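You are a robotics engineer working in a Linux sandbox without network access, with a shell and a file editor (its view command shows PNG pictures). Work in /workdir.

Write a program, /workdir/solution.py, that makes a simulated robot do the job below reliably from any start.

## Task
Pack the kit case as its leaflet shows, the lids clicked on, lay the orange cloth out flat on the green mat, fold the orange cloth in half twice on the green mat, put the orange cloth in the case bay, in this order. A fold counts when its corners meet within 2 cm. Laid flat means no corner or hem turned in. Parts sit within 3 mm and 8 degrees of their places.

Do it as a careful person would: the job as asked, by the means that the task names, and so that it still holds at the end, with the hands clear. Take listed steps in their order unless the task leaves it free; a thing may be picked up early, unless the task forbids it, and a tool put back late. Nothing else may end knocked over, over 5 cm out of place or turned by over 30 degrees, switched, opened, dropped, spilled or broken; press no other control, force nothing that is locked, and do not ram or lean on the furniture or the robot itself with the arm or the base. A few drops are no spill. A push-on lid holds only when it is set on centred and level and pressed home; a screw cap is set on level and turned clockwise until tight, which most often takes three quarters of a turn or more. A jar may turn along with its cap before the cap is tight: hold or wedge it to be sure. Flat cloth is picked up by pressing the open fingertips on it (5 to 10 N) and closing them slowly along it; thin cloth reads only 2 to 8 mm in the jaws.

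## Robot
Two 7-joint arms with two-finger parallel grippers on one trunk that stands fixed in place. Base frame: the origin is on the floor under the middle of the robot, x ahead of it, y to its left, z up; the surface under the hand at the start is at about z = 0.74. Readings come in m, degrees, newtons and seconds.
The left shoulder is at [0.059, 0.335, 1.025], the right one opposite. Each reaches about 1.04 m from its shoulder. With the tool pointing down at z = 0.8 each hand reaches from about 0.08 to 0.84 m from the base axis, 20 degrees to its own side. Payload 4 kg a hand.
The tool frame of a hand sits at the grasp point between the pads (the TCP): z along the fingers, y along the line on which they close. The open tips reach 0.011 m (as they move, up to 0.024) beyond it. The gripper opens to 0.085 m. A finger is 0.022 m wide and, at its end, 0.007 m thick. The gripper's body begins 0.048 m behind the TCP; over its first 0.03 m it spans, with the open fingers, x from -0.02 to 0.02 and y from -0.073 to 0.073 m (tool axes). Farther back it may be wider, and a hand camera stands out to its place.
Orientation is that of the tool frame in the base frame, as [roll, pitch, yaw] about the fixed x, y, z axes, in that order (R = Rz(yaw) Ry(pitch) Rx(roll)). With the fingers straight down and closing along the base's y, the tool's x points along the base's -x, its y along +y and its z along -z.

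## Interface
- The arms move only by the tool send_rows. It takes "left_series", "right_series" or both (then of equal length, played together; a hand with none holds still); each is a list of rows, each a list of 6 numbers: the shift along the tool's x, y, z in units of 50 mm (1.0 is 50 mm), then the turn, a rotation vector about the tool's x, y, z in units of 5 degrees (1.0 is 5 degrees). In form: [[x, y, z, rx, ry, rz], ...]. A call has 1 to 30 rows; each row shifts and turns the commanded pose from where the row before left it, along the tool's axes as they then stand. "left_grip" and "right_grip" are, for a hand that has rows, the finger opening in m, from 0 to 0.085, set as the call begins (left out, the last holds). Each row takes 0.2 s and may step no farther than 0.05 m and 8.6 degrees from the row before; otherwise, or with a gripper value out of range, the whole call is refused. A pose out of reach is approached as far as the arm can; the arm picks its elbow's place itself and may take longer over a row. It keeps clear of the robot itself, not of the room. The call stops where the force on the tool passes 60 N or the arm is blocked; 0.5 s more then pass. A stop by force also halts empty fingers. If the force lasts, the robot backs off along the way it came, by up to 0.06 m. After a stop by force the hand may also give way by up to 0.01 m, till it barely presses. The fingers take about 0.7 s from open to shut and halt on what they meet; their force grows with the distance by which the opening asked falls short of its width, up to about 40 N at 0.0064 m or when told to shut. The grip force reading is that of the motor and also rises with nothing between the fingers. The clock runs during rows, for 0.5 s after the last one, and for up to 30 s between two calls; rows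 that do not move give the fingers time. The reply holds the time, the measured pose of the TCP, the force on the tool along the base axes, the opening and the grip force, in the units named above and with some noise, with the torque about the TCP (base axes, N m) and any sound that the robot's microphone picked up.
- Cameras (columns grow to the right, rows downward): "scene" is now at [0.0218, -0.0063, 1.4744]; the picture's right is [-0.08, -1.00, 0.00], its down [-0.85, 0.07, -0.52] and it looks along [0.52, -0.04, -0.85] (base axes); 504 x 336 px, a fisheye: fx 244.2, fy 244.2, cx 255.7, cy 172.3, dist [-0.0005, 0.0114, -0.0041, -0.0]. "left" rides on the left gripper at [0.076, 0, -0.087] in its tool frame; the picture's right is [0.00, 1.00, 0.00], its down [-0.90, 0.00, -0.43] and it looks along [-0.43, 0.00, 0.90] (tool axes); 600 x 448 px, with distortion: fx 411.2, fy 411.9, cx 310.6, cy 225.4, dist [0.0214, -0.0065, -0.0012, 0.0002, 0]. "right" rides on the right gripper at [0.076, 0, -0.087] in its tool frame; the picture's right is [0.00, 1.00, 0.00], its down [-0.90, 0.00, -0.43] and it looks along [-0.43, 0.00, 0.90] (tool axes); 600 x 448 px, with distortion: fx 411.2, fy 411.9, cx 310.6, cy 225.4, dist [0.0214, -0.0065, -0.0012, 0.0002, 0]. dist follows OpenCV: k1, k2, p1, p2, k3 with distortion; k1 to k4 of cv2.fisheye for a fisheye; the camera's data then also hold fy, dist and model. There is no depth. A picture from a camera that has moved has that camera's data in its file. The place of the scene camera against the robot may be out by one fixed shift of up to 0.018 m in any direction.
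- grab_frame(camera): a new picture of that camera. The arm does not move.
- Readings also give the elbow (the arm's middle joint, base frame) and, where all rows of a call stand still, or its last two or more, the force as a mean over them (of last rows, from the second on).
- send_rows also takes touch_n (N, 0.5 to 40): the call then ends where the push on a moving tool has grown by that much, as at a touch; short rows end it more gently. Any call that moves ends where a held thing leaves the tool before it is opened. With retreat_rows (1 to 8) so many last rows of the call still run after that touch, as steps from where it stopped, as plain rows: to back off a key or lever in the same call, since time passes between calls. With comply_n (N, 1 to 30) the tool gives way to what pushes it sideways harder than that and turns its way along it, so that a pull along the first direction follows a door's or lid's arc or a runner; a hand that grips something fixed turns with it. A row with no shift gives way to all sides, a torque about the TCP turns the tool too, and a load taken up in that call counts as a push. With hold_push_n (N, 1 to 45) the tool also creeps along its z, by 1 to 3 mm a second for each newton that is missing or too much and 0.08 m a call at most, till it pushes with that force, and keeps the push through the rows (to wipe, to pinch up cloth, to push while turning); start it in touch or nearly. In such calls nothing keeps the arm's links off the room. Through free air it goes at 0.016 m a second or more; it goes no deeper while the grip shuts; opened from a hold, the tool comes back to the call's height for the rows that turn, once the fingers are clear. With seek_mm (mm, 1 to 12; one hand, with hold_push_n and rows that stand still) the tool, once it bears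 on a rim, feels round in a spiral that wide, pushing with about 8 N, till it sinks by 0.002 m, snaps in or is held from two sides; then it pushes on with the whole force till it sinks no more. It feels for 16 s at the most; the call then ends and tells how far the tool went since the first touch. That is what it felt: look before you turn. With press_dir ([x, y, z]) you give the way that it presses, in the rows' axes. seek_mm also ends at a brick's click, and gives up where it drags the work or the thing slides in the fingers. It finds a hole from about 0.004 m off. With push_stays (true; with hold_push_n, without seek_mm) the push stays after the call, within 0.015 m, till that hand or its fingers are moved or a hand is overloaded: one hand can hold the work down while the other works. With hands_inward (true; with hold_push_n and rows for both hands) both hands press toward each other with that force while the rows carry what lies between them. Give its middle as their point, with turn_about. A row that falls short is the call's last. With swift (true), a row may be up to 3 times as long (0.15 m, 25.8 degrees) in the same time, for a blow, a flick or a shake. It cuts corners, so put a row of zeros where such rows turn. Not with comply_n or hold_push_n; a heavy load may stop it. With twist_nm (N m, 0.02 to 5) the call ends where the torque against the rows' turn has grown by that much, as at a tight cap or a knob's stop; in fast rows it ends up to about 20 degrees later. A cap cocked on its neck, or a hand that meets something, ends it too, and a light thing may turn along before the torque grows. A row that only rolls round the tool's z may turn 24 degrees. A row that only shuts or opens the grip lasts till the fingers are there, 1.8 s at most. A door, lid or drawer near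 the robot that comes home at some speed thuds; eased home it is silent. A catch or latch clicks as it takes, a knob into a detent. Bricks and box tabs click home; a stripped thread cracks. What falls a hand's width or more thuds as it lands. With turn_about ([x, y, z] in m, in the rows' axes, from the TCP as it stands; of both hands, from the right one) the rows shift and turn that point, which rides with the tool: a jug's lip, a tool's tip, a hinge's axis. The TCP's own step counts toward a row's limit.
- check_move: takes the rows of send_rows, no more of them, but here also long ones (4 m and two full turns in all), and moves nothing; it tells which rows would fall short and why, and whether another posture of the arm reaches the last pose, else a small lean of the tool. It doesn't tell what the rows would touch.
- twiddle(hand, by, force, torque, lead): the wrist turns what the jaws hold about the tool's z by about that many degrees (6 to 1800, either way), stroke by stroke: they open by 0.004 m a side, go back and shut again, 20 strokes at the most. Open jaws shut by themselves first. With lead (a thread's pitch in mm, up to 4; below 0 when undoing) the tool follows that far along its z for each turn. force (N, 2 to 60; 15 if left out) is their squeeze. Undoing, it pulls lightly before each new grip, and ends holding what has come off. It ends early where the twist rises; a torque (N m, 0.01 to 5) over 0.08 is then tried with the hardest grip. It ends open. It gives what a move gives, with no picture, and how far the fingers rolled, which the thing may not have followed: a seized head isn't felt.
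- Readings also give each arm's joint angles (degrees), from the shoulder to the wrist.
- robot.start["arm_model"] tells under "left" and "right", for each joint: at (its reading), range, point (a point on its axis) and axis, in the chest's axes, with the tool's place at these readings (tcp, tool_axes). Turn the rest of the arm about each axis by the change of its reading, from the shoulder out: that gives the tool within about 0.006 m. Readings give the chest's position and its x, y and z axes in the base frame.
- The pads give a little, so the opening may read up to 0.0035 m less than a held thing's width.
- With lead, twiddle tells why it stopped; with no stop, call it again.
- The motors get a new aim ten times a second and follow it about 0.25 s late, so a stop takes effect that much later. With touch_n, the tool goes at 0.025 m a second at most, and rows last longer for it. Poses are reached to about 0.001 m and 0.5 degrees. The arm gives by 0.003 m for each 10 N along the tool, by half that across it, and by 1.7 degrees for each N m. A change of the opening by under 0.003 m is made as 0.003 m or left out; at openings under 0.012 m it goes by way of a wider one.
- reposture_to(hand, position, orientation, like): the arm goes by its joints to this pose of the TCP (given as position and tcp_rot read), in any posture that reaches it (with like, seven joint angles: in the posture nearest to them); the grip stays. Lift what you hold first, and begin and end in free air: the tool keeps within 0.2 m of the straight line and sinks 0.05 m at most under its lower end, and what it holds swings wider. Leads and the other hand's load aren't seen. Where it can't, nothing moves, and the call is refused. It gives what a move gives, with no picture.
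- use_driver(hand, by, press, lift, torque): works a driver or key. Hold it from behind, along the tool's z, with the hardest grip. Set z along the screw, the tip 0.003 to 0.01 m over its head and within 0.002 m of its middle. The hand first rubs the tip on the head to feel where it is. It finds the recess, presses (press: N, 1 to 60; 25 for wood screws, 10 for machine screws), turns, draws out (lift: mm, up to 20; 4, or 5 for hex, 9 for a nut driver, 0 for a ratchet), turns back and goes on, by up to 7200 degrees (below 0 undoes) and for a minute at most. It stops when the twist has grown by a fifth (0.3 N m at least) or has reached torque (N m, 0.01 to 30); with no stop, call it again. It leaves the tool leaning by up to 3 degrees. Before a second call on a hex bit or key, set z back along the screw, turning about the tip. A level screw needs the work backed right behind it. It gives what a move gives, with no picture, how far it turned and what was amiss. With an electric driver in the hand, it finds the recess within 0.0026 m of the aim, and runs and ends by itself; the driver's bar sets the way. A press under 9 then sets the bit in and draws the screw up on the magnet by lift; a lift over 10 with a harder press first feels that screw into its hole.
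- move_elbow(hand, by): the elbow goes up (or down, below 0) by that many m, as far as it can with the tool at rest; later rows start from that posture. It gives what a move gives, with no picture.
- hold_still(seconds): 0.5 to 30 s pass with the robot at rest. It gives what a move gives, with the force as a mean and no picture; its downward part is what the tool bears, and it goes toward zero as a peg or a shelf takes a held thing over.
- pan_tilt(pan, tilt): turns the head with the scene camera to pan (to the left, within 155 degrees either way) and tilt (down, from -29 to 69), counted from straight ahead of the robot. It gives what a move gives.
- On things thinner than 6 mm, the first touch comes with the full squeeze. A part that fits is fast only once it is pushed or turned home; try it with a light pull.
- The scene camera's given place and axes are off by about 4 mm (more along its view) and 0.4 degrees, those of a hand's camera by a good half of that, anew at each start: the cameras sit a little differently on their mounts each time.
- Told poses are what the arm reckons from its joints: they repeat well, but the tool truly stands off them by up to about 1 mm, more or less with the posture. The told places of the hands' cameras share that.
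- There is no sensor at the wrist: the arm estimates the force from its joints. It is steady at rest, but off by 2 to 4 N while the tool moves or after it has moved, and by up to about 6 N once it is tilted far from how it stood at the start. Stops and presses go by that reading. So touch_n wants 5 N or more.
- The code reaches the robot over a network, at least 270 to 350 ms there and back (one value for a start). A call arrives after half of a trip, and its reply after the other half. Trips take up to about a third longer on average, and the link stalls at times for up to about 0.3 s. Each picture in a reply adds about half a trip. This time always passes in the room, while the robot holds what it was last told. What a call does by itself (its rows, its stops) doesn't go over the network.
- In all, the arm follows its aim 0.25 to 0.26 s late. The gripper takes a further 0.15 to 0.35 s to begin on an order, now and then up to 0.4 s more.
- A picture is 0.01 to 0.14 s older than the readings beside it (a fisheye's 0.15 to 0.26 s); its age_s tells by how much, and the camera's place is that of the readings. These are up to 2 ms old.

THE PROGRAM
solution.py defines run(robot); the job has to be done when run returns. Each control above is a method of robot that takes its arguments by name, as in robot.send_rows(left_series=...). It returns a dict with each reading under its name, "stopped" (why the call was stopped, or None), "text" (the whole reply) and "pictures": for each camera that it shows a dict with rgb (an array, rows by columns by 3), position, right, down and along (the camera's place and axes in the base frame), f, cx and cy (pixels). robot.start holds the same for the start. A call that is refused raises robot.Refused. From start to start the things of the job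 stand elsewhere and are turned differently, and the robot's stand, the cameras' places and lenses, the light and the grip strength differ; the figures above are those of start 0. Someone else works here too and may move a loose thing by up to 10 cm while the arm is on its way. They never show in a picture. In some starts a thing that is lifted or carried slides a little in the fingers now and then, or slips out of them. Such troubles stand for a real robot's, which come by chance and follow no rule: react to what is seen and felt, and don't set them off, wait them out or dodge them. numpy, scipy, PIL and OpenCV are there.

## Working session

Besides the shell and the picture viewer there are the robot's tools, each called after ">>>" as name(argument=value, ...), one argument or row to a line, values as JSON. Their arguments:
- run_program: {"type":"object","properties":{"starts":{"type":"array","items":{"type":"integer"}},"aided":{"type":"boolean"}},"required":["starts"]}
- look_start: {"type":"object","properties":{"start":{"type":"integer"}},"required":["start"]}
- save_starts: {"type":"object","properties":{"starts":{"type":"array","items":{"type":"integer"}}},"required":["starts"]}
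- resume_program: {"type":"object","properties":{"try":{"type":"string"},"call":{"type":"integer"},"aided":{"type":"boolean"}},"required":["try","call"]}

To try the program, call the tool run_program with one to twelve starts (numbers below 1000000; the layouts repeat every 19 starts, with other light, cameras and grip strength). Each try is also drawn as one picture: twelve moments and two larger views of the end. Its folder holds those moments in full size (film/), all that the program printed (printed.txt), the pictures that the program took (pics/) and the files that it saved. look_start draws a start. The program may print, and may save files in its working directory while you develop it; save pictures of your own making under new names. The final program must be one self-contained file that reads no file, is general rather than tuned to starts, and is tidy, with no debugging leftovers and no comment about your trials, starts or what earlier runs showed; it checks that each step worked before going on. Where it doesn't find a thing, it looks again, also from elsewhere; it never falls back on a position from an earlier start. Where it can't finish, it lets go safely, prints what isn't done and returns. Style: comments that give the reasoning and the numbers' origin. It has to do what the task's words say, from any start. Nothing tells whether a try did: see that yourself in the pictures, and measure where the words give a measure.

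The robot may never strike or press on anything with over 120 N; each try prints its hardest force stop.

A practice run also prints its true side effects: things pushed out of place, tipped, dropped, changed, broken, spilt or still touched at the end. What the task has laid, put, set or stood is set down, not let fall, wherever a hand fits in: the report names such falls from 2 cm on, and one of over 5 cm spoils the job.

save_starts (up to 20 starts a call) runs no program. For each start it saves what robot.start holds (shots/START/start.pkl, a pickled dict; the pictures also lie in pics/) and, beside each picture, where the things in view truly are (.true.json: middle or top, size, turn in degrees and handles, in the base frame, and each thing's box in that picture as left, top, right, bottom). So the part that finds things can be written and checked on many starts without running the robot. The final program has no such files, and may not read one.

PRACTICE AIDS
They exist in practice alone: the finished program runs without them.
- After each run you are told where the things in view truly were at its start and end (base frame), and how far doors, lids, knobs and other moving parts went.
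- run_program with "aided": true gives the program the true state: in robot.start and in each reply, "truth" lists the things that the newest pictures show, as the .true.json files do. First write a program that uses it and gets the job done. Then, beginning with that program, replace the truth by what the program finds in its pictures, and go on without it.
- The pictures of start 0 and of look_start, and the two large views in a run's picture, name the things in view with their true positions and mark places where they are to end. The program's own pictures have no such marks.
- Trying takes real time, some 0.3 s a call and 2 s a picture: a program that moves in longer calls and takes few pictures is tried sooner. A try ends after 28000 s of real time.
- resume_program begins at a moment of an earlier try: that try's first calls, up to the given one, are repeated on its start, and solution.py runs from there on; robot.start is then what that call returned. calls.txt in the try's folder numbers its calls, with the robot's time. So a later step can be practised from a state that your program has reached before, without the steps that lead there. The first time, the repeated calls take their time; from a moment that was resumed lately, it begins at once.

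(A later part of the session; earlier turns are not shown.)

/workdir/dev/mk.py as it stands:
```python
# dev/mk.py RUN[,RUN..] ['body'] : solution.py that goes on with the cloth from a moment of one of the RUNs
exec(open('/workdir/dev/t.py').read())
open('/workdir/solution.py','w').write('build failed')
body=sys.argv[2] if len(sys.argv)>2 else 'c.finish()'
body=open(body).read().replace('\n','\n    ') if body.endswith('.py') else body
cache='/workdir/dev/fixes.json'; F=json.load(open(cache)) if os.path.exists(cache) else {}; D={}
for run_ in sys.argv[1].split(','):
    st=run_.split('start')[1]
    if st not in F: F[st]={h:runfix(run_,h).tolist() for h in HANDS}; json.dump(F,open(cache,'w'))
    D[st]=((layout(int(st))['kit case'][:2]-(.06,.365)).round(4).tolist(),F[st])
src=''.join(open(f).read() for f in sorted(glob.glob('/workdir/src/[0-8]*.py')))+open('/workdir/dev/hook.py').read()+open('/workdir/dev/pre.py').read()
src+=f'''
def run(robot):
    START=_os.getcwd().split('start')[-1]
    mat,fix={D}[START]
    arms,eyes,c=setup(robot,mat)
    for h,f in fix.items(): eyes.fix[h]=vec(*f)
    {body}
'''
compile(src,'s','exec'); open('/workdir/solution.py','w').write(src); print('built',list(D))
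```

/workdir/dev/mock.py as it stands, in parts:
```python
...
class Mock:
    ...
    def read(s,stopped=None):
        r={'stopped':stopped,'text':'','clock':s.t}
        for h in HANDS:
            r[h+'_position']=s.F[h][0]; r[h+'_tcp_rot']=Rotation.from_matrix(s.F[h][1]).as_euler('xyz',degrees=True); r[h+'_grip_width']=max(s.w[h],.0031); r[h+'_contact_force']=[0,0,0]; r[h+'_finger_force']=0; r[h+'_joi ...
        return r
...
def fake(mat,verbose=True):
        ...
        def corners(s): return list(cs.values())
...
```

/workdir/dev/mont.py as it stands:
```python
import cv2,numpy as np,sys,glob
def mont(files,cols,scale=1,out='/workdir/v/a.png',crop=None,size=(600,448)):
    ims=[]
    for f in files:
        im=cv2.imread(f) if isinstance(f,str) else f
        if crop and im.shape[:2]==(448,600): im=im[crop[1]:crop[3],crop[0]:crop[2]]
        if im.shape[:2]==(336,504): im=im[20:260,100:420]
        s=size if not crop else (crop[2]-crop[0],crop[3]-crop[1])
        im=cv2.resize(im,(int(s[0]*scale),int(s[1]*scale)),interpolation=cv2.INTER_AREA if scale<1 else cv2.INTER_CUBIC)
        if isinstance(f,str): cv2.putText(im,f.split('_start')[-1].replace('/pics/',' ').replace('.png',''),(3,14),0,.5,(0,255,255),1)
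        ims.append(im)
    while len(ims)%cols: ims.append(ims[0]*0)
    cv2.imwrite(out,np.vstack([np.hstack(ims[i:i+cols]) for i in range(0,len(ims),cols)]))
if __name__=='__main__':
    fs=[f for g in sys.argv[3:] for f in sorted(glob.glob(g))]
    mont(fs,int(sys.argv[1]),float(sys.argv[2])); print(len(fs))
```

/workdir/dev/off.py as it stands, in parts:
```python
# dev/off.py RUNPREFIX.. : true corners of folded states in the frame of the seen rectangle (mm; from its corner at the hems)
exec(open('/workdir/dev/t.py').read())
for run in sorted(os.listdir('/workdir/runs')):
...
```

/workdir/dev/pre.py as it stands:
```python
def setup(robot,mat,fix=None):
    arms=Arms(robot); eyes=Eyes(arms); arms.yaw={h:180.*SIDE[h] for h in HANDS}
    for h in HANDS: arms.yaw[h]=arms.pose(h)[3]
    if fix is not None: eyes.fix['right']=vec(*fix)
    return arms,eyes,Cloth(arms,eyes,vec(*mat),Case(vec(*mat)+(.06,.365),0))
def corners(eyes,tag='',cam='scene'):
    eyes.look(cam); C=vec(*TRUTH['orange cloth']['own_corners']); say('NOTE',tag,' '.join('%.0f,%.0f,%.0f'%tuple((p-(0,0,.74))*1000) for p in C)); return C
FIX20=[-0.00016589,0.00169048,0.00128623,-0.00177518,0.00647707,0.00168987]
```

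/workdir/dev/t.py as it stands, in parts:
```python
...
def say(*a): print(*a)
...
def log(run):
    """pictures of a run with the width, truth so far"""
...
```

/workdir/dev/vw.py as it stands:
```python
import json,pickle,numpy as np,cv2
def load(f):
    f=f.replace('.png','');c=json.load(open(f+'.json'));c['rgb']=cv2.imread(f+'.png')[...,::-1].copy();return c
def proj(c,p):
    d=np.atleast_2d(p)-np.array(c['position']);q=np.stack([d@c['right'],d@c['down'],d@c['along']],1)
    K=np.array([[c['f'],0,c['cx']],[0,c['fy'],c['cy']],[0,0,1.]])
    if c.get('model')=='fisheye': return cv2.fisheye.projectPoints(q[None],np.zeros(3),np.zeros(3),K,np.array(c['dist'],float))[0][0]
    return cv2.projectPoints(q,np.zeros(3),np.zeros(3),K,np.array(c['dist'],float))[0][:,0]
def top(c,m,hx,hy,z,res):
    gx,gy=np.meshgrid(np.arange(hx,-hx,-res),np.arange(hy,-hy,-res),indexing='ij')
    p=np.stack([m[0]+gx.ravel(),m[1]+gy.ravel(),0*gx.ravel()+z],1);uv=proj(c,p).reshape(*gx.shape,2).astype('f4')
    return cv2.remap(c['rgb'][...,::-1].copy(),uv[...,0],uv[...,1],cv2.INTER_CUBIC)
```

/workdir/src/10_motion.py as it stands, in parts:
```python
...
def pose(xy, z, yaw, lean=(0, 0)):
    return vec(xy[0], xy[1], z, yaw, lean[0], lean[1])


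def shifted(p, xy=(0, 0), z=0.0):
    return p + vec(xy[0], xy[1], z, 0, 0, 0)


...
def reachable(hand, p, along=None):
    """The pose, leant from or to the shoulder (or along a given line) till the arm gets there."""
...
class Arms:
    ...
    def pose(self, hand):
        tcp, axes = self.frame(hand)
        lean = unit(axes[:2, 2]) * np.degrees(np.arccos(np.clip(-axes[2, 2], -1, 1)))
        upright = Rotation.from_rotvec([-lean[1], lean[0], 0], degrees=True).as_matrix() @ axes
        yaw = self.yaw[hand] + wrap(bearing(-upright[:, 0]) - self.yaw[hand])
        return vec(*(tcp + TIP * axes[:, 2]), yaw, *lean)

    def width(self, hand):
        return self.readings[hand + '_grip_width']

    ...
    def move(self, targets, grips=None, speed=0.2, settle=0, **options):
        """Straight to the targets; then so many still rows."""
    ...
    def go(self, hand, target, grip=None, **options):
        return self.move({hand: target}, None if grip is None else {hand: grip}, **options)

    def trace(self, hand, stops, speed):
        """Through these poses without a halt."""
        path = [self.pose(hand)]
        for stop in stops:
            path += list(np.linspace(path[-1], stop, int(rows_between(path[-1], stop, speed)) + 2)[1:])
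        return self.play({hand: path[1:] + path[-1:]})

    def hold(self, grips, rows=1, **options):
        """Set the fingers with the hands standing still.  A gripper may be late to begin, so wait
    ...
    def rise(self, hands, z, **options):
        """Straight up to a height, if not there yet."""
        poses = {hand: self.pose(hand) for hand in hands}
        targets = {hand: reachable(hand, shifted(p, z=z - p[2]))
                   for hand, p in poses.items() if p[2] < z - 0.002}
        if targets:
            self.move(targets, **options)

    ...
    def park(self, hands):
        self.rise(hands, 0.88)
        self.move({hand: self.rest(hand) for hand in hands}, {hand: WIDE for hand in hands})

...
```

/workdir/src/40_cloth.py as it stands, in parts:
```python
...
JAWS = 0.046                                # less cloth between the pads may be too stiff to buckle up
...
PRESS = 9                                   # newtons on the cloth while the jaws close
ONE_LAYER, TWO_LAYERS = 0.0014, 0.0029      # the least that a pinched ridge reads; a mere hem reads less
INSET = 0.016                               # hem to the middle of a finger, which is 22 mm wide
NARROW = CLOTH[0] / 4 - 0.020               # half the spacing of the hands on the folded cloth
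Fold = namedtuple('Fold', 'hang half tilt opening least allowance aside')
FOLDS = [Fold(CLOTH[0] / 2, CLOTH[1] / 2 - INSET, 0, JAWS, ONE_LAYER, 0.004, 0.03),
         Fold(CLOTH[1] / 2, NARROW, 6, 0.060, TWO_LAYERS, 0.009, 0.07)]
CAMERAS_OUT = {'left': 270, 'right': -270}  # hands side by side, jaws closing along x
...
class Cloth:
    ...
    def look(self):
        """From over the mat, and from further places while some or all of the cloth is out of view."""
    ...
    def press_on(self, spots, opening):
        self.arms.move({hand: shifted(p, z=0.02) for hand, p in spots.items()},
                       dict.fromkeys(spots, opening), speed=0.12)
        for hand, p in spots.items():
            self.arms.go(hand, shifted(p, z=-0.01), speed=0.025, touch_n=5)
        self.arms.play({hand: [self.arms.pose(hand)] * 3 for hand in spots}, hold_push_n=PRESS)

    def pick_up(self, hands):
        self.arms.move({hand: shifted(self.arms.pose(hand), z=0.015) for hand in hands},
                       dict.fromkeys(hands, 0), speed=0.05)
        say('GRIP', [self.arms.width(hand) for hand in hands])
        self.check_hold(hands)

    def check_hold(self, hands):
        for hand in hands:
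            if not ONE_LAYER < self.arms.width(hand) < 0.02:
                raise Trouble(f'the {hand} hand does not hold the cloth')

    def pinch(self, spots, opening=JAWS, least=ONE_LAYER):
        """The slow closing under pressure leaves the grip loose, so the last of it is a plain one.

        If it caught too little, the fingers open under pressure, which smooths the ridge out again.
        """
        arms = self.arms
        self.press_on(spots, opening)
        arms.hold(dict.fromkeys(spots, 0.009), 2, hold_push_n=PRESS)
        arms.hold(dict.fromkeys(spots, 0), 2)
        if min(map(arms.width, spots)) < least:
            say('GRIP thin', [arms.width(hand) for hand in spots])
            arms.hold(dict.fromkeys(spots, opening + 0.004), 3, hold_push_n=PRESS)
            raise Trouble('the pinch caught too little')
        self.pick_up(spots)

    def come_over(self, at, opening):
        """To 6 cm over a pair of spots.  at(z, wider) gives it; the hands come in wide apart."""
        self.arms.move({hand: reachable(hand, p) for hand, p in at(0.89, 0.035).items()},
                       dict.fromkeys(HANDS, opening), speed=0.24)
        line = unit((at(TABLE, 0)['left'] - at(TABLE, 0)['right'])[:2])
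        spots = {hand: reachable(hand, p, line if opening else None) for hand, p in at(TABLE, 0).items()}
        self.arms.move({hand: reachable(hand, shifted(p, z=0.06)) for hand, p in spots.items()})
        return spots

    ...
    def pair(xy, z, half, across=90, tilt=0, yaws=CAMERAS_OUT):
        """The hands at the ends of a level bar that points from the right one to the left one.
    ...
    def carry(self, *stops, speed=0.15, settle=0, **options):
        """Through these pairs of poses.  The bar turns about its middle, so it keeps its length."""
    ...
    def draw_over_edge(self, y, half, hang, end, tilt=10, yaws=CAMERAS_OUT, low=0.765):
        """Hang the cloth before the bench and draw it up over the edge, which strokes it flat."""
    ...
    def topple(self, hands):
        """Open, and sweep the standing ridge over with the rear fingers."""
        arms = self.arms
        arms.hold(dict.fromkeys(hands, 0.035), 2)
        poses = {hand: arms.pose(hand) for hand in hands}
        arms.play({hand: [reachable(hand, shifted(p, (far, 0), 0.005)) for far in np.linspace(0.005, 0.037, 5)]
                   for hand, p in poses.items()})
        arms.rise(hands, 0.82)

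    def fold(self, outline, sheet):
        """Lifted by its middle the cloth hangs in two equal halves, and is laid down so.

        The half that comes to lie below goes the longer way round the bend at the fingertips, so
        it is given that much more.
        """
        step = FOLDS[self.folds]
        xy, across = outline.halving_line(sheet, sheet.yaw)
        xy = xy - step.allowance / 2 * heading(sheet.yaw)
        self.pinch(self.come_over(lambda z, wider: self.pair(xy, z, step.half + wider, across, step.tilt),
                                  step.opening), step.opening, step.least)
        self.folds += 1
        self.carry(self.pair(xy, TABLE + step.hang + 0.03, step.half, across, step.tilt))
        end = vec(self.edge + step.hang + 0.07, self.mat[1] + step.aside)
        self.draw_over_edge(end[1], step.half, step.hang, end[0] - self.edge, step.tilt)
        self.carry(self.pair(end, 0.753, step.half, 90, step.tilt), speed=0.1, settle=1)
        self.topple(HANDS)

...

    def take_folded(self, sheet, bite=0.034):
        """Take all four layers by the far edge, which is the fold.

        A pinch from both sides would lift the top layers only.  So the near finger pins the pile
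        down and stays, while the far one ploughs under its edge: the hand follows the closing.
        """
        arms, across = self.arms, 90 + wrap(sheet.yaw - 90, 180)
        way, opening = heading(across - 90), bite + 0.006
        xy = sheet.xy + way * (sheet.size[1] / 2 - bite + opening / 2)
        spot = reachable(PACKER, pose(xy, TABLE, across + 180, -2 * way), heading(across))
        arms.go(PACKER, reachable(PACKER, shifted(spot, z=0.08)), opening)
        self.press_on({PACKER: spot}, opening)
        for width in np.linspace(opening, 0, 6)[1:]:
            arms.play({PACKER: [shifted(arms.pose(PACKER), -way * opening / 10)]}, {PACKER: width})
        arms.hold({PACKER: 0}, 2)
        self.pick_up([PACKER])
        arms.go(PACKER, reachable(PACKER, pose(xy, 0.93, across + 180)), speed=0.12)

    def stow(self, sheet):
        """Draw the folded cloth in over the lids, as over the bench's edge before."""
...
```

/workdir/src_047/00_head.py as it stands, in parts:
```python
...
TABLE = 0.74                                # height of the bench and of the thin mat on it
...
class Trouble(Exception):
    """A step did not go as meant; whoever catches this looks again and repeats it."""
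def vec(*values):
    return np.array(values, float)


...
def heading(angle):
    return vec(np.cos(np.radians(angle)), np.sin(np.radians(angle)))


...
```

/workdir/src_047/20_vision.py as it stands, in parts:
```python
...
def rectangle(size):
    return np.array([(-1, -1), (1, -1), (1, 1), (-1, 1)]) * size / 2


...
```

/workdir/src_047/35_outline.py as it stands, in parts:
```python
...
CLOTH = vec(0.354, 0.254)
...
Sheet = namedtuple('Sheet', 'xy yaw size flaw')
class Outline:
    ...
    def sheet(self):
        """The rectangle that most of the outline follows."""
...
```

View /workdir/v/a.png

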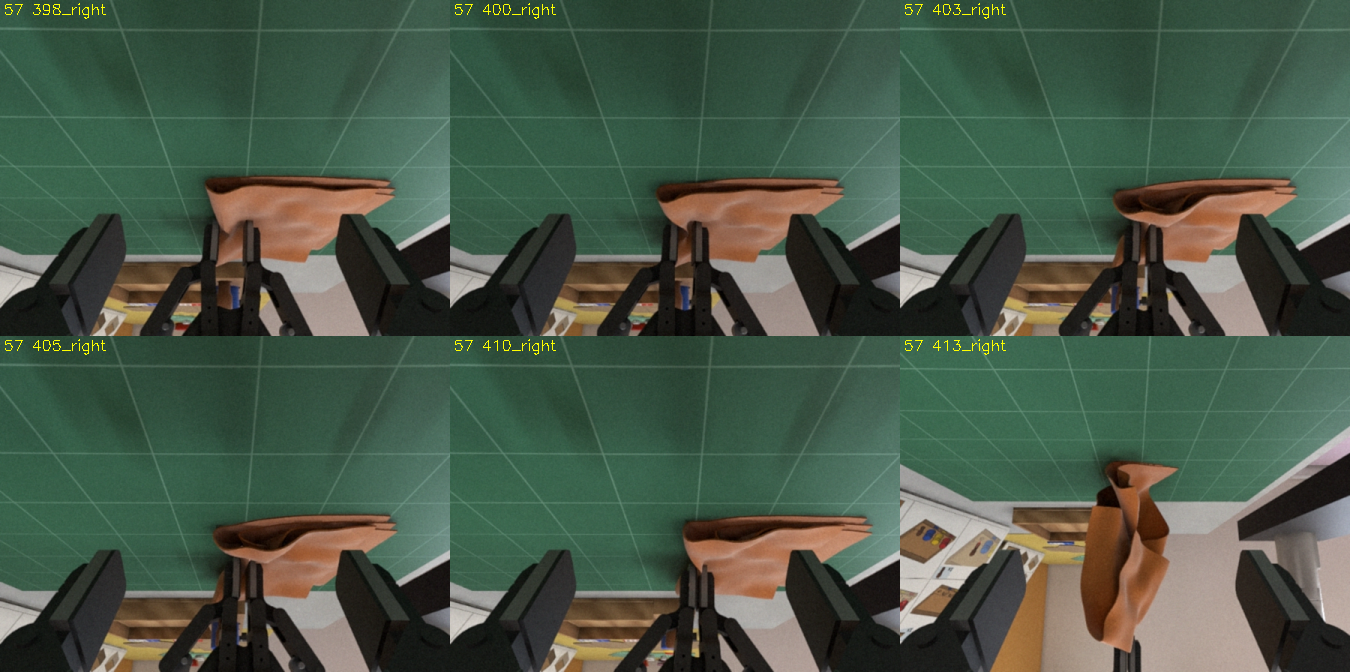

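```bash
cd /workdir
python - <<'E'
import glob
for r in sorted(glob.glob('runs/04[257]_*/log.txt')):
    L=[l.split() for l in open(r)]
    G=[i for i,w in enumerate(L) if w and w[0]=='GRIP' and len(w)>=3 and (w[1]!='thin' or len(w)==4)]
    if not G: continue
    print(r[5:16],' '.join(''.join(L[i][1:]).replace('0.00','').replace('0.0','!') for i in G))
    if any(w and w[0]=='BAY' for w in L) or '042' in r and len(G)>2:
        i=G[-1]; rows=[w for w in L[i-22:i] if len(w)>14 and w[1] in'lr']
        for h in'lr': print('    ',h,' '.join('%.1f/%.0f/F%.0f'%(float(w[13])*1e3,float(w[14]),float(w[11])) for w in rows if w[1]==h))
E
```

```text
042_start57 [22,22] [33,3] [44,56]
     l 40.0/0/F1 40.0/0/F0 40.0/0/F1 40.0/0/F2 40.3/1/F7 32.6/1/F8 22.9/2/F7 14.4/6/F9 9.2/19/F10 5.9/32/F12 4.4/26/F0
     r 40.3/0/F1 40.3/0/F1 40.3/0/F-1 40.3/1/F1 40.7/1/F7 32.6/2/F9 22.9/2/F9 14.1/5/F12 8.9/19/F13 5.9/8/F12 5.6/6/F-0
042_start58 [23,23] [36,52] [57,6]
     l 40.0/0/F-0 40.0/0/F0 40.0/0/F1 40.0/1/F0 40.3/2/F8 32.8/1/F8 24.4/1/F10 15.1/2/F10 6.5/6/F9 6.5/4/F8 5.7/3/F-0
     r 40.3/0/F1 40.3/0/F1 40.3/0/F1 40.3/1/F4 40.8/1/F6 32.5/1/F8 23.1/3/F8 15.1/5/F9 8.1/11/F9 8.1/10/F10 6.0/5/F0
042_start60 [27,27] [35,35] [43,47]
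     l 40.2/0/F-2 40.2/0/F-2 40.2/0/F-1 40.2/0/F2 40.6/1/F7 32.8/2/F9 24.6/1/F10 16.0/5/F9 9.4/10/F8 5.1/19/F7 4.3/17/F-1
     r 40.2/0/F1 40.2/0/F-1 40.2/0/F1 40.2/0/F3 40.6/2/F7 30.4/2/F8 22.6/1/F9 14.4/4/F10 9.7/14/F9 6.6/21/F9 4.7/28/F-0
042_start61 [3,22] [22,48]
042_start62 [25,25] [32,22]
042_start63 [25,25] [2,32] [35,4]
     l 40.0/0/F1 40.0/0/F2 40.0/0/F2 40.0/0/F3 40.0/1/F6 32.0/0/F6 22.7/2/F8 14.7/4/F8 10.0/17/F8 8.5/32/F8 3.5/14/F1
     r 40.5/0/F-1 40.5/0/F-1 40.5/0/F-1 40.5/1/F1 40.8/2/F6 32.5/1/F9 25.3/1/F11 14.5/5/F9 9.5/9/F13 4.5/34/F9 4.0/37/F-2
042_start65 [23,23] [31,31] [35,47]
     l 40.6/0/F2 40.6/0/F1 40.6/0/F2 40.6/0/F3 41.0/1/F8 32.0/1/F8 22.2/2/F10 14.0/2/F9 9.7/7/F9 3.5/38/F9 3.5/38/F3
     r 40.2/0/F1 40.2/0/F-1 40.2/0/F1 40.2/0/F3 40.2/0/F5 32.4/0/F7 23.0/2/F7 15.2/1/F8 10.5/13/F9 4.7/39/F9 4.7/38/F1
042_start67 [27,23]
042_start68 [28,28] [28,36] [25,!112]
     l 40.3/0/F-1 40.3/0/F-1 40.3/0/F-0 40.3/1/F1 40.9/1/F6 32.5/2/F8 24.1/4/F9 15.7/4/F10 11.5/10/F8 5.9/11/F8 2.5/25/F-3
     r 40.0/0/F-0 40.0/0/F-1 40.0/0/F-1 40.0/0/F2 40.3/1/F6 30.8/1/F6 24.1/1/F8 15.7/4/F8 12.9/14/F7 11.5/25/F7 11.2/26/F-1
042_start69 [27,27] [32,24]
042_start71 [28,28] [31,31]
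042_start73 [26,26] [32,26]
045_start57 [33,44] [59,37]
     l 40.7/0/F1 40.7/0/F0 40.7/0/F-1 40.7/1/F0 41.1/2/F9 32.6/2/F11 22.9/1/F12 15.2/6/F11 6.7/9/F11 6.3/7/F10 5.9/5/F0
     r 40.3/0/F-0 40.3/0/F1 40.3/0/F0 40.3/1/F3 40.3/2/F9 31.8/2/F12 22.6/2/F12 13.3/4/F12 8.5/10/F11 8.5/9/F11 3.7/42/F-0
047_start78 [24,2]
047_start81 [26,26] thin[23,23] [4,36] [4,43]
     l 40.3/2/F9 32.3/1/F10 23.1/2/F10 14.5/4/F9 7.3/7/F11 6.3/6/F10 6.3/5/F10 6.3/6/F10 6.3/5/F10 6.3/5/F10 4.0/28/F-1
     r 40.9/2/F8 32.3/2/F12 22.8/1/F11 14.5/5/F11 7.9/9/F10 7.9/9/F11 7.9/9/F11 7.9/9/F11 7.9/9/F11 7.9/9/F11 4.3/27/F-3
047_start82 [24,29] [35,33] [4,44]
     l 40.5/0/F0 40.5/0/F0 40.5/0/F0 41.1/2/F10 33.7/2/F10 22.9/3/F12 17.2/7/F11 7.9/4/F12 4.8/12/F10 4.4/22/F10 4.0/22/F-2
     r 40.0/0/F-2 40.0/0/F-1 40.0/0/F2 40.5/1/F8 32.3/1/F10 23.1/1/F11 16.1/2/F10 9.2/6/F14 4.4/22/F13 4.4/22/F13 4.4/22/F-0
047_start83 [28,28] thin[25,25] thin[36,25] [39,28] [48,53]
     l 40.3/3/F9 32.8/2/F10 23.2/1/F11 19.6/2/F11 11.5/11/F9 6.7/25/F10 6.7/26/F10 6.7/26/F10 6.7/26/F10 6.7/25/F10 4.8/25/F1
     r 40.9/2/F8 32.5/2/F8 23.2/2/F9 16.0/2/F11 8.4/6/F11 7.6/4/F10 7.6/4/F10 7.6/4/F10 7.6/4/F10 7.6/4/F10 5.3/26/F-0
047_start84 [24,2] thin[24,32] thin[41,24] [36,27]
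047_start85 [28,24] thin[28,24] thin[24,24] [36,24]
047_start86 [25,25] thin[39,25] thin[59,25] [39,31] [36,25]
     l 40.3/0/F-2 40.3/0/F-1 40.3/0/F-0 40.9/2/F9 32.5/2/F10 22.4/2/F12 16.0/1/F11 10.9/19/F10 3.9/45/F12 3.9/45/F11 3.6/45/F-1
     r 40.0/0/F-1 40.0/0/F-0 40.3/0/F1 40.3/2/F8 30.0/2/F10 23.2/6/F10 14.3/6/F10 7.6/11/F10 7.6/10/F10 7.6/11/F10 2.5/46/F-2
047_start87 [24,24] thin[28,24] [35,24]
047_start91 [22,25] [29,4] [!122,43]
     l 40.0/0/F1 40.0/0/F1 40.0/0/F3 40.3/1/F8 32.8/2/F9 24.1/1/F8 15.1/4/F8 11.9/26/F7 12.2/20/F7 12.2/20/F7 12.2/20/F-3
     r 40.3/0/F2 40.3/0/F0 40.3/0/F3 40.3/1/F8 30.2/2/F10 22.7/1/F9 14.8/6/F12 10.1/14/F11 4.7/22/F9 4.7/32/F9 4.3/32/F-0
047_start93 [23,23] [35,31] [39,35]
     l 40.6/2/F8 32.8/1/F9 24.2/0/F11 16.4/0/F10 8.2/5/F11 8.2/4/F11 8.2/4/F11 8.2/4/F11 8.2/4/F11 8.2/4/F11 3.9/32/F0
     r 41.3/2/F9 32.8/2/F13 23.0/2/F15 14.8/6/F14 10.1/16/F13 8.2/29/F15 8.2/28/F15 8.2/29/F15 8.2/29/F15 8.2/29/F15 3.5/13/F-1
```

```bash
cd /workdir; cat > dev/z6.py <<'E'
def state():
    o=c.look(); s=o.sheet(); say('SHEET', round(o.area / CLOTH.prod(), 3), s.xy.round(4), round(s.yaw, 1), s.size.round(4), round(s.flaw, 4)); return o,s
def C(): eyes.look('right'); return vec(*TRUTH['orange cloth']['own_corners'])
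o,s=state(); way=heading(s.yaw); side=heading(s.yaw+90); L='left'
arms.go('right',reachable('right',pose(s.xy-side*.22,.86,-270,(0,40))))
for off,opening,mid,lift in [(0,.06,.03,.003),(-.08,.06,.03,0),(.08,.05,.024,.003),(-.04,.07,.036,.003),(.04,.06,.03,.006)]:
    xy=s.xy+off*way-side*(s.size[1]/2-.02)
    arms.move({'right':reachable('right',pose(xy-side*.10,.778,-270+s.yaw,40*side)),L:reachable(L,pose(xy,.80,270+s.yaw),side)})
    C0=C(); out=[]
    def note():
        d=(C()-C0)[:,:2]@way*1000; out.append('w%.1f/%.0fN far %.0f,%.0f near %.0f,%.0f'%(arms.width(L)*1e3,arms.readings['left_finger_force'],*-d[[0,3]],*d[[1,2]]))
    c.press_on({L:reachable(L,pose(xy,TABLE,270+s.yaw),side)},opening)
    arms.hold({L:mid},2,hold_push_n=PRESS); note()
    if lift: arms.go(L,shifted(arms.pose(L),z=lift+.0025))
    else: arms.hold({L:.009},2,hold_push_n=PRESS)
    arms.hold({L:0},2); note()
    low=arms.pose(L); arms.go(L,reachable(L,shifted(low,z=.03)),0,speed=.06); note()
    say('NOTE',off,opening,mid,lift,' | '.join(out))
    arms.go(L,pose(low[:2],.7435,low[3],low[4:]),speed=.06)
    arms.hold({L:opening+.004},3,hold_push_n=PRESS)
    arms.rise([L],.79,speed=.1)
state()
E
python dev/mk.py 042_start57 dev/z6.py
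```

```text
built ['57']
```

>>> resume_program(
  try="042_start57",
  call=292,
  aided=true,
)

```text
start 57: the program ran to its end; ended at 763 s after 84 calls; force stops 0; side effects: none; picture: runs/050_start57/film.png
truly, at the start (base frame, m): red parts pot middle [0.435, 0.073, 0.761], turned -96.0 degrees; yellow parts pot middle [0.439, 0.249, 0.761], turned -89.0 degrees; blue parts pot middle [0.419, 0.152, 0.761], turned -117.0 degrees; dark pusher middle [0.341, 0.055, 0.768], turned -179.0 degrees; red pot lid middle [0.346, 0.214, 0.748], turned 1.0 degrees; yellow pot lid middle [0.42, -0.093, 0.748], turned -145.0 degrees; blue pot lid middle [0.358, 0.3, 0.748], turned 106.0 degrees; orange cloth middle [0.657, -0.2, 0.758], its own corners [[0.542, -0.182, 0.741], [0.614, -0.3, 0.741], [0.774, -0.268, 0.741], [0.694, -0.141, 0.741]], 33% lying open; green mat top [0.535, -0.215, 0.74], turned -90.0 degrees; case bay top [0.621, 0.15, 0.746], turned -90.0 degrees; kit case middle [0.595, 0.15, 0.755], turned -90.0 degrees; black lock pack middle [0.495, 0.42, 0.748], turned -86.0 degrees; red lock pack middle [0.605, 0.42, 0.748], turned -93.0 degrees
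truly, at the end (base frame, m): red parts pot middle [0.506, 0.233, 0.767], turned -164.0 degrees; yellow parts pot middle [0.506, 0.173, 0.767], turned 171.0 degrees; blue parts pot middle [0.506, 0.113, 0.767], turned -176.0 degrees; dark pusher middle [0.506, 0.058, 0.774], turned -179.0 degrees; red pot lid middle [0.506, 0.233, 0.79], turned 1.0 degrees; yellow pot lid middle [0.506, 0.173, 0.79], turned -144.0 degrees; blue pot lid middle [0.506, 0.113, 0.79], turned 106.0 degrees; orange cloth middle [0.478, -0.183, 0.744], its own corners [[0.583, -0.266, 0.742], [0.379, -0.28, 0.742], [0.364, -0.275, 0.741], [0.588, -0.265, 0.741]], 47% lying open; green mat top [0.535, -0.215, 0.74], turned -90.0 degrees; case bay top [0.621, 0.149, 0.746], turned -90.0 degrees; black lock pack middle [0.495, 0.42, 0.748], turned -86.0 degrees; red lock pack middle [0.605, 0.42, 0.748], turned -93.0 degrees; brown mailer right inner wall middle [0.555, 0.521, 0.741], turned to 0.0 degrees (shut 90.0, open 0.0); brown mailer right front ear middle [0.468, 0.6, 0.741], turned to -0.0 degrees (shut 90.0, open 0.0); brown mailer right outer wall middle [0.555, 0.59, 0.741], turned to -0.0 degrees (shut 90.0, open 0.0); kit case middle [0.595, 0.149, 0.755], turned -90.0 degrees
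truly, parts that move: brown mailer right inner wall turns from 90 (shut) to 0 (open) degrees: 0 at the start, 0 to 0 on the way, 0 at the end; brown mailer right front ear turns from 90 (shut) to 0 (open) degrees: -0 at the start, -0 to -0 on the way, -0 at the end; brown mailer right outer wall turns from 90 (shut) to 0 (open) degrees: -0 at the start, -0 to -0 on the way, -0 at the end
```

```bash
cd /workdir; grep NOTE runs/050_start57/log.txt; cat > dev/crops.py <<'E'
# dev/crops.py RUN cols x0,y0,x1,y1 scale [i:j] : the run's logged pictures, turned upright and cropped
exec(open('/workdir/dev/t.py').read())
F=eval('log(sys.argv[1])[%s]'%(sys.argv[5] if len(sys.argv)>5 else ':')); x0,y0,x1,y1=eval(sys.argv[3]); k=float(sys.argv[4]); ims=[]
for e in F:
    im=cv2.imread(e['file']+'.png')[::-1,::-1][y0:y1,x0:x1]; im=np.clip(im*(235/np.percentile(im,99)),0,255).astype(np.uint8)
    im=cv2.resize(im,None,fx=k,fy=k,interpolation=cv2.INTER_CUBIC); cv2.putText(im,str(e['n']),(3,14),0,.5,(0,255,255),1); ims.append(im)
mont(ims,int(sys.argv[2]),1,size=ims[0].shape[1::-1])
E
python dev/crops.py 050_start57 4 200,110,380,220 1.9 1:21
```

```text
NOTE 0 0.06 0.03 0.003 w29.6/0N far 19,18 near 20,18 | w4.4/15N far 36,36 near 45,37 | w4.4/14N far 41,39 near 51,42
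NOTE -0.08 0.06 0.03 0 w29.6/1N far -4,-3 near 13,19 | w4.1/10N far -4,-4 near 19,18 | w4.1/10N far -5,-4 near 18,23
NOTE 0.08 0.05 0.024 0.003 w21.8/1N far 12,11 near -1,-2 | w3.7/43N far 25,24 near 1,-1 | w3.7/42N far 30,34 near 5,-0
NOTE -0.04 0.07 0.036 0.003 w35.9/1N far 11,11 near 15,18 | w4.1/9N far 12,11 near 26,31 | w3.7/8N far 12,11 near 35,49
NOTE 0.04 0.06 0.03 0.006 w29.2/2N far 5,6 near -0,-1 | w10.4/37N far 10,10 near 3,-1 | w10.0/36N far 23,19 near 1,-2
```

View /workdir/v/a.png

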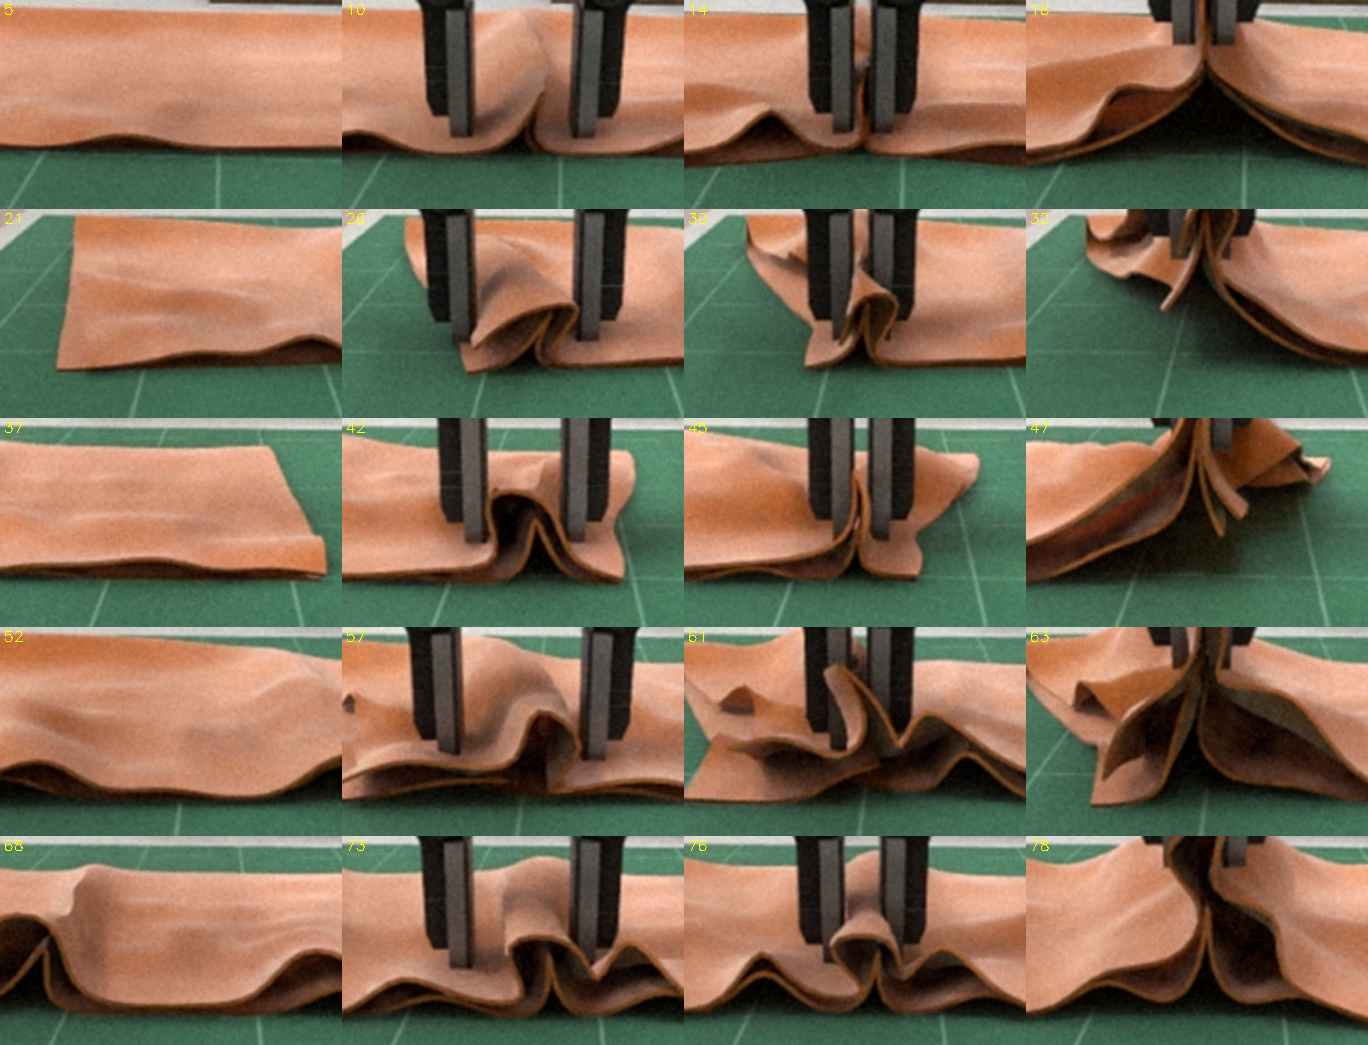

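```bash
cd /workdir
python - <<'E'
s=open('src/40_cloth.py').read()
a=s.index("    def pinch(self"); b=s.index("    def come_over(self")
s=s[:a]+'''    def pinch(self, spots, opening=JAWS, layers=1):
        """The slow closing under pressure leaves the grip loose, so the last of it is a plain one.

        Of two layers the lower would stay behind once the ridge is narrow, so the fingers then
        rise off the cloth and squeeze the ridge from its sides.  If the pinch caught too little,
        they open under pressure, which smooths the ridge out again.
        """
        arms = self.arms
        self.press_on(spots, opening)
        arms.hold(dict.fromkeys(spots, 0.009 if layers == 1 else opening / 2), 2, hold_push_n=PRESS)
        if layers > 1:
            arms.move({hand: shifted(arms.pose(hand), z=0.0055) for hand in spots})
        arms.hold(dict.fromkeys(spots, 0), 2)
        for push in (0.005, -0.005):
            # A flat-topped ridge may wedge itself between the pads.  Met off-centre, it tips over.
            wedged = [hand for hand in spots if layers > 1 and arms.width(hand) > WEDGED]
            if wedged:
                say('GRIP wedged', [arms.width(hand) for hand in spots])
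                poses = {hand: arms.pose(hand) for hand in wedged}
                arms.hold(dict.fromkeys(wedged, 0.024), 2)
                arms.move({hand: shifted(p, (push, 0)) for hand, p in poses.items()})
                arms.hold(dict.fromkeys(wedged, 0), 2)
                arms.move(poses)
        if min(map(arms.width, spots)) < RIDGE[layers]:
            say('GRIP thin', [arms.width(hand) for hand in spots])
            arms.hold(dict.fromkeys(spots, opening + 0.004), 3, hold_push_n=PRESS)
            raise Trouble('the pinch caught too little')
        self.pick_up(spots)

'''+s[b:]
s=s.replace("ONE_LAYER, TWO_LAYERS = 0.0014, 0.0029      # the least that a pinched ridge reads; a mere hem reads less",
"RIDGE = {1: 0.0014, 2: 0.0029}              # the least that a ridge of so many layers reads; a hem reads less\nWEDGED = 0.007")
s=s.replace("if not ONE_LAYER < self","if not RIDGE[1] < self")
s=s.replace("""'hang half tilt opening least allowance aside')
FOLDS = [Fold(CLOTH[0] / 2, CLOTH[1] / 2 - INSET, 0, JAWS, ONE_LAYER, 0.004, 0.03),
         Fold(CLOTH[1] / 2, NARROW, 6, 0.060, TWO_LAYERS, 0.009, 0.07)]""","""'hang half tilt opening allowance aside')
FOLDS = [Fold(CLOTH[0] / 2, CLOTH[1] / 2 - INSET, 0, JAWS, 0.002, 0.03),
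         Fold(CLOTH[1] / 2, NARROW, 6, 0.056, 0.004, 0.07)]""")
s=s.replace("step.opening), step.opening, step.least)","step.opening), step.opening, self.folds + 1)")
s=s.replace('''        end = vec(self.edge + step.hang + 0.07, self.mat[1] + step.aside)
        self.draw_over_edge(end[1], step.half, step.hang, end[0] - self.edge, step.tilt)
        self.carry(self.pair(end, 0.753, step.half, 90, step.tilt), speed=0.1, settle=1)
''','''        end = vec(self.edge + step.hang + 0.03, self.mat[1] + step.aside)
        self.draw_over_edge(end[1], step.half, step.hang, step.hang + 0.01, step.tilt)
        self.carry({hand: reachable(hand, p - vec(0, 0, 0, 0, 35, 0), vec(1, 0))
                    for hand, p in self.pair(end, 0.755, step.half, 90, step.tilt).items()}, speed=0.1, settle=1)
''')
s=s.replace('''        arms.hold(dict.fromkeys(hands, 0.035), 2)
        poses = {hand: arms.pose(hand) for hand in hands}
        arms.play({hand: [reachable(hand, shifted(p, (far, 0), 0.005)) for far in np.linspace(0.005, 0.037, 5)]
                   for hand, p in poses.items()})
''','''        arms.hold(dict.fromkeys(hands, 0.025), 2)
        arms.move({hand: reachable(hand, shifted(arms.pose(hand), (0.04, 0), 0.004), vec(1, 0)) for hand in hands},
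                  speed=0.04)
''')
s=s.replace("def take_folded(self, sheet, bite=0.034):","def take_folded(self, sheet, bite=0.045):")
open('src/40_cloth.py','w').write(s)
E
cat > dev/z5.py <<'E'
def state():
    o=c.look(); s=o.sheet(); say('SHEET', round(o.area / CLOTH.prod(), 3), s.xy.round(4), round(s.yaw, 1), s.size.round(4), round(s.flaw, 4)); return o,s
c.folds=1
o,s=state(); c.fold(o,s); o,s=state()
play=arms.play
def spy(paths,grips=None,**k):
    r=play(paths,grips,**k)
    if grips and .012<grips['left']<.04: eyes.look('right')
    return r
for bite,dy in ((.045,0),(.045,-.06)):
    if s.flaw>.02: return
    far=s.xy+(s.size[1]/2-.03,-.089)
    arms.go('right',reachable('right',pose(far+(0,-.11),.86,-270,(0,40))))
    arms.go('right',reachable('right',pose(far+(0,-.085),.778,-270,(0,40))))
    arms.play=spy; pu=c.pick_up
    def pick(h): eyes.look('right'); pu(h); eyes.look('right')
    c.pick_up=pick; c.take_folded(s._replace(xy=s.xy+(0,dy)),bite); arms.play=play; c.pick_up=pu
    arms.go('right',reachable('right',pose(far+(0,-.16),.86,-270,(0,55)))); corners(eyes,'hang','right')
    arms.park(['right'])
    at=lambda x,z:reachable('left',pose(vec(c.edge+x,mat[1]+.07+dy),z,270))
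    arms.go('left',at(-.04,.9)); arms.trace('left',[at(-.04,.79),at(.035,.778),at(.14,.765),at(.157,.755)],.12); c.topple(['left']); o,s=state()
E
python dev/mk.py 042_start57 dev/z5.py && cat > dev/m2.py <<'E'
import sys; sys.argv=['x']
exec(open('/workdir/dev/mock.py').read().split("if __name__")[0])
for mat in((.535,-.265),(.685,-.115)):
    mat=vec(*mat); m,c=fake(mat)
    class O:
        middle=mat-(.03,0); points=middle+rectangle(CLOTH); chord=lambda s,xy,w:(0.005,.09); halving_line=lambda s,sheet,along:(sheet.xy,along+90)
    c.fold(O(),Sheet(vec(c.edge+.215,mat[1]+.01),1.,CLOTH,0)); c.fold(O(),Sheet(mat-(.03,0),2,vec(.253,.1755),0)); print('stow'); c.stow(Sheet(vec(c.edge+.12,mat[1]+.07),-89,CLOTH/2,0))
E
python dev/m2.py | grep -E ' 0.75[59]| 0.820|Err|Trace'
```

```text
built ['57']
17 30 6 l 0.497 -0.124 0.755 270 -18 -0 r34 r 0.497 -0.346 0.755 -270 -35 -0 r81 
19 33 6 l 0.537 -0.124 0.759 270 -12 -0 r36 r 0.537 -0.346 0.759 -270 -35 -0 r81 
38 63 6 l 0.447 -0.127 0.755 270 -34 -6 r30 r 0.447 -0.264 0.755 -270 -35 6 r70 
40 66 6 l 0.487 -0.127 0.759 270 -26 -6 r33 r 0.487 -0.264 0.759 -270 -35 6 r71 
44 75 4 l 0.454 -0.194 0.820 271 -2 -0 r26 
17 30 4 l 0.647 0.026 0.755 270 -9 0 r52 r 0.647 -0.196 0.755 -270 -19 -0 r67 
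19 33 6 l 0.687 0.026 0.759 270 -2 0 r54 r 0.687 -0.196 0.759 -270 -12 -0 r68 
38 62 5 l 0.597 0.023 0.755 270 -21 -6 r50 r 0.597 -0.114 0.755 -270 -27 6 r58 
40 65 6 l 0.637 0.023 0.759 270 -13 -6 r52 r 0.637 -0.114 0.759 -270 -19 6 r59 
44 73 3 l 0.604 -0.044 0.820 271 -2 -0 r44 
```

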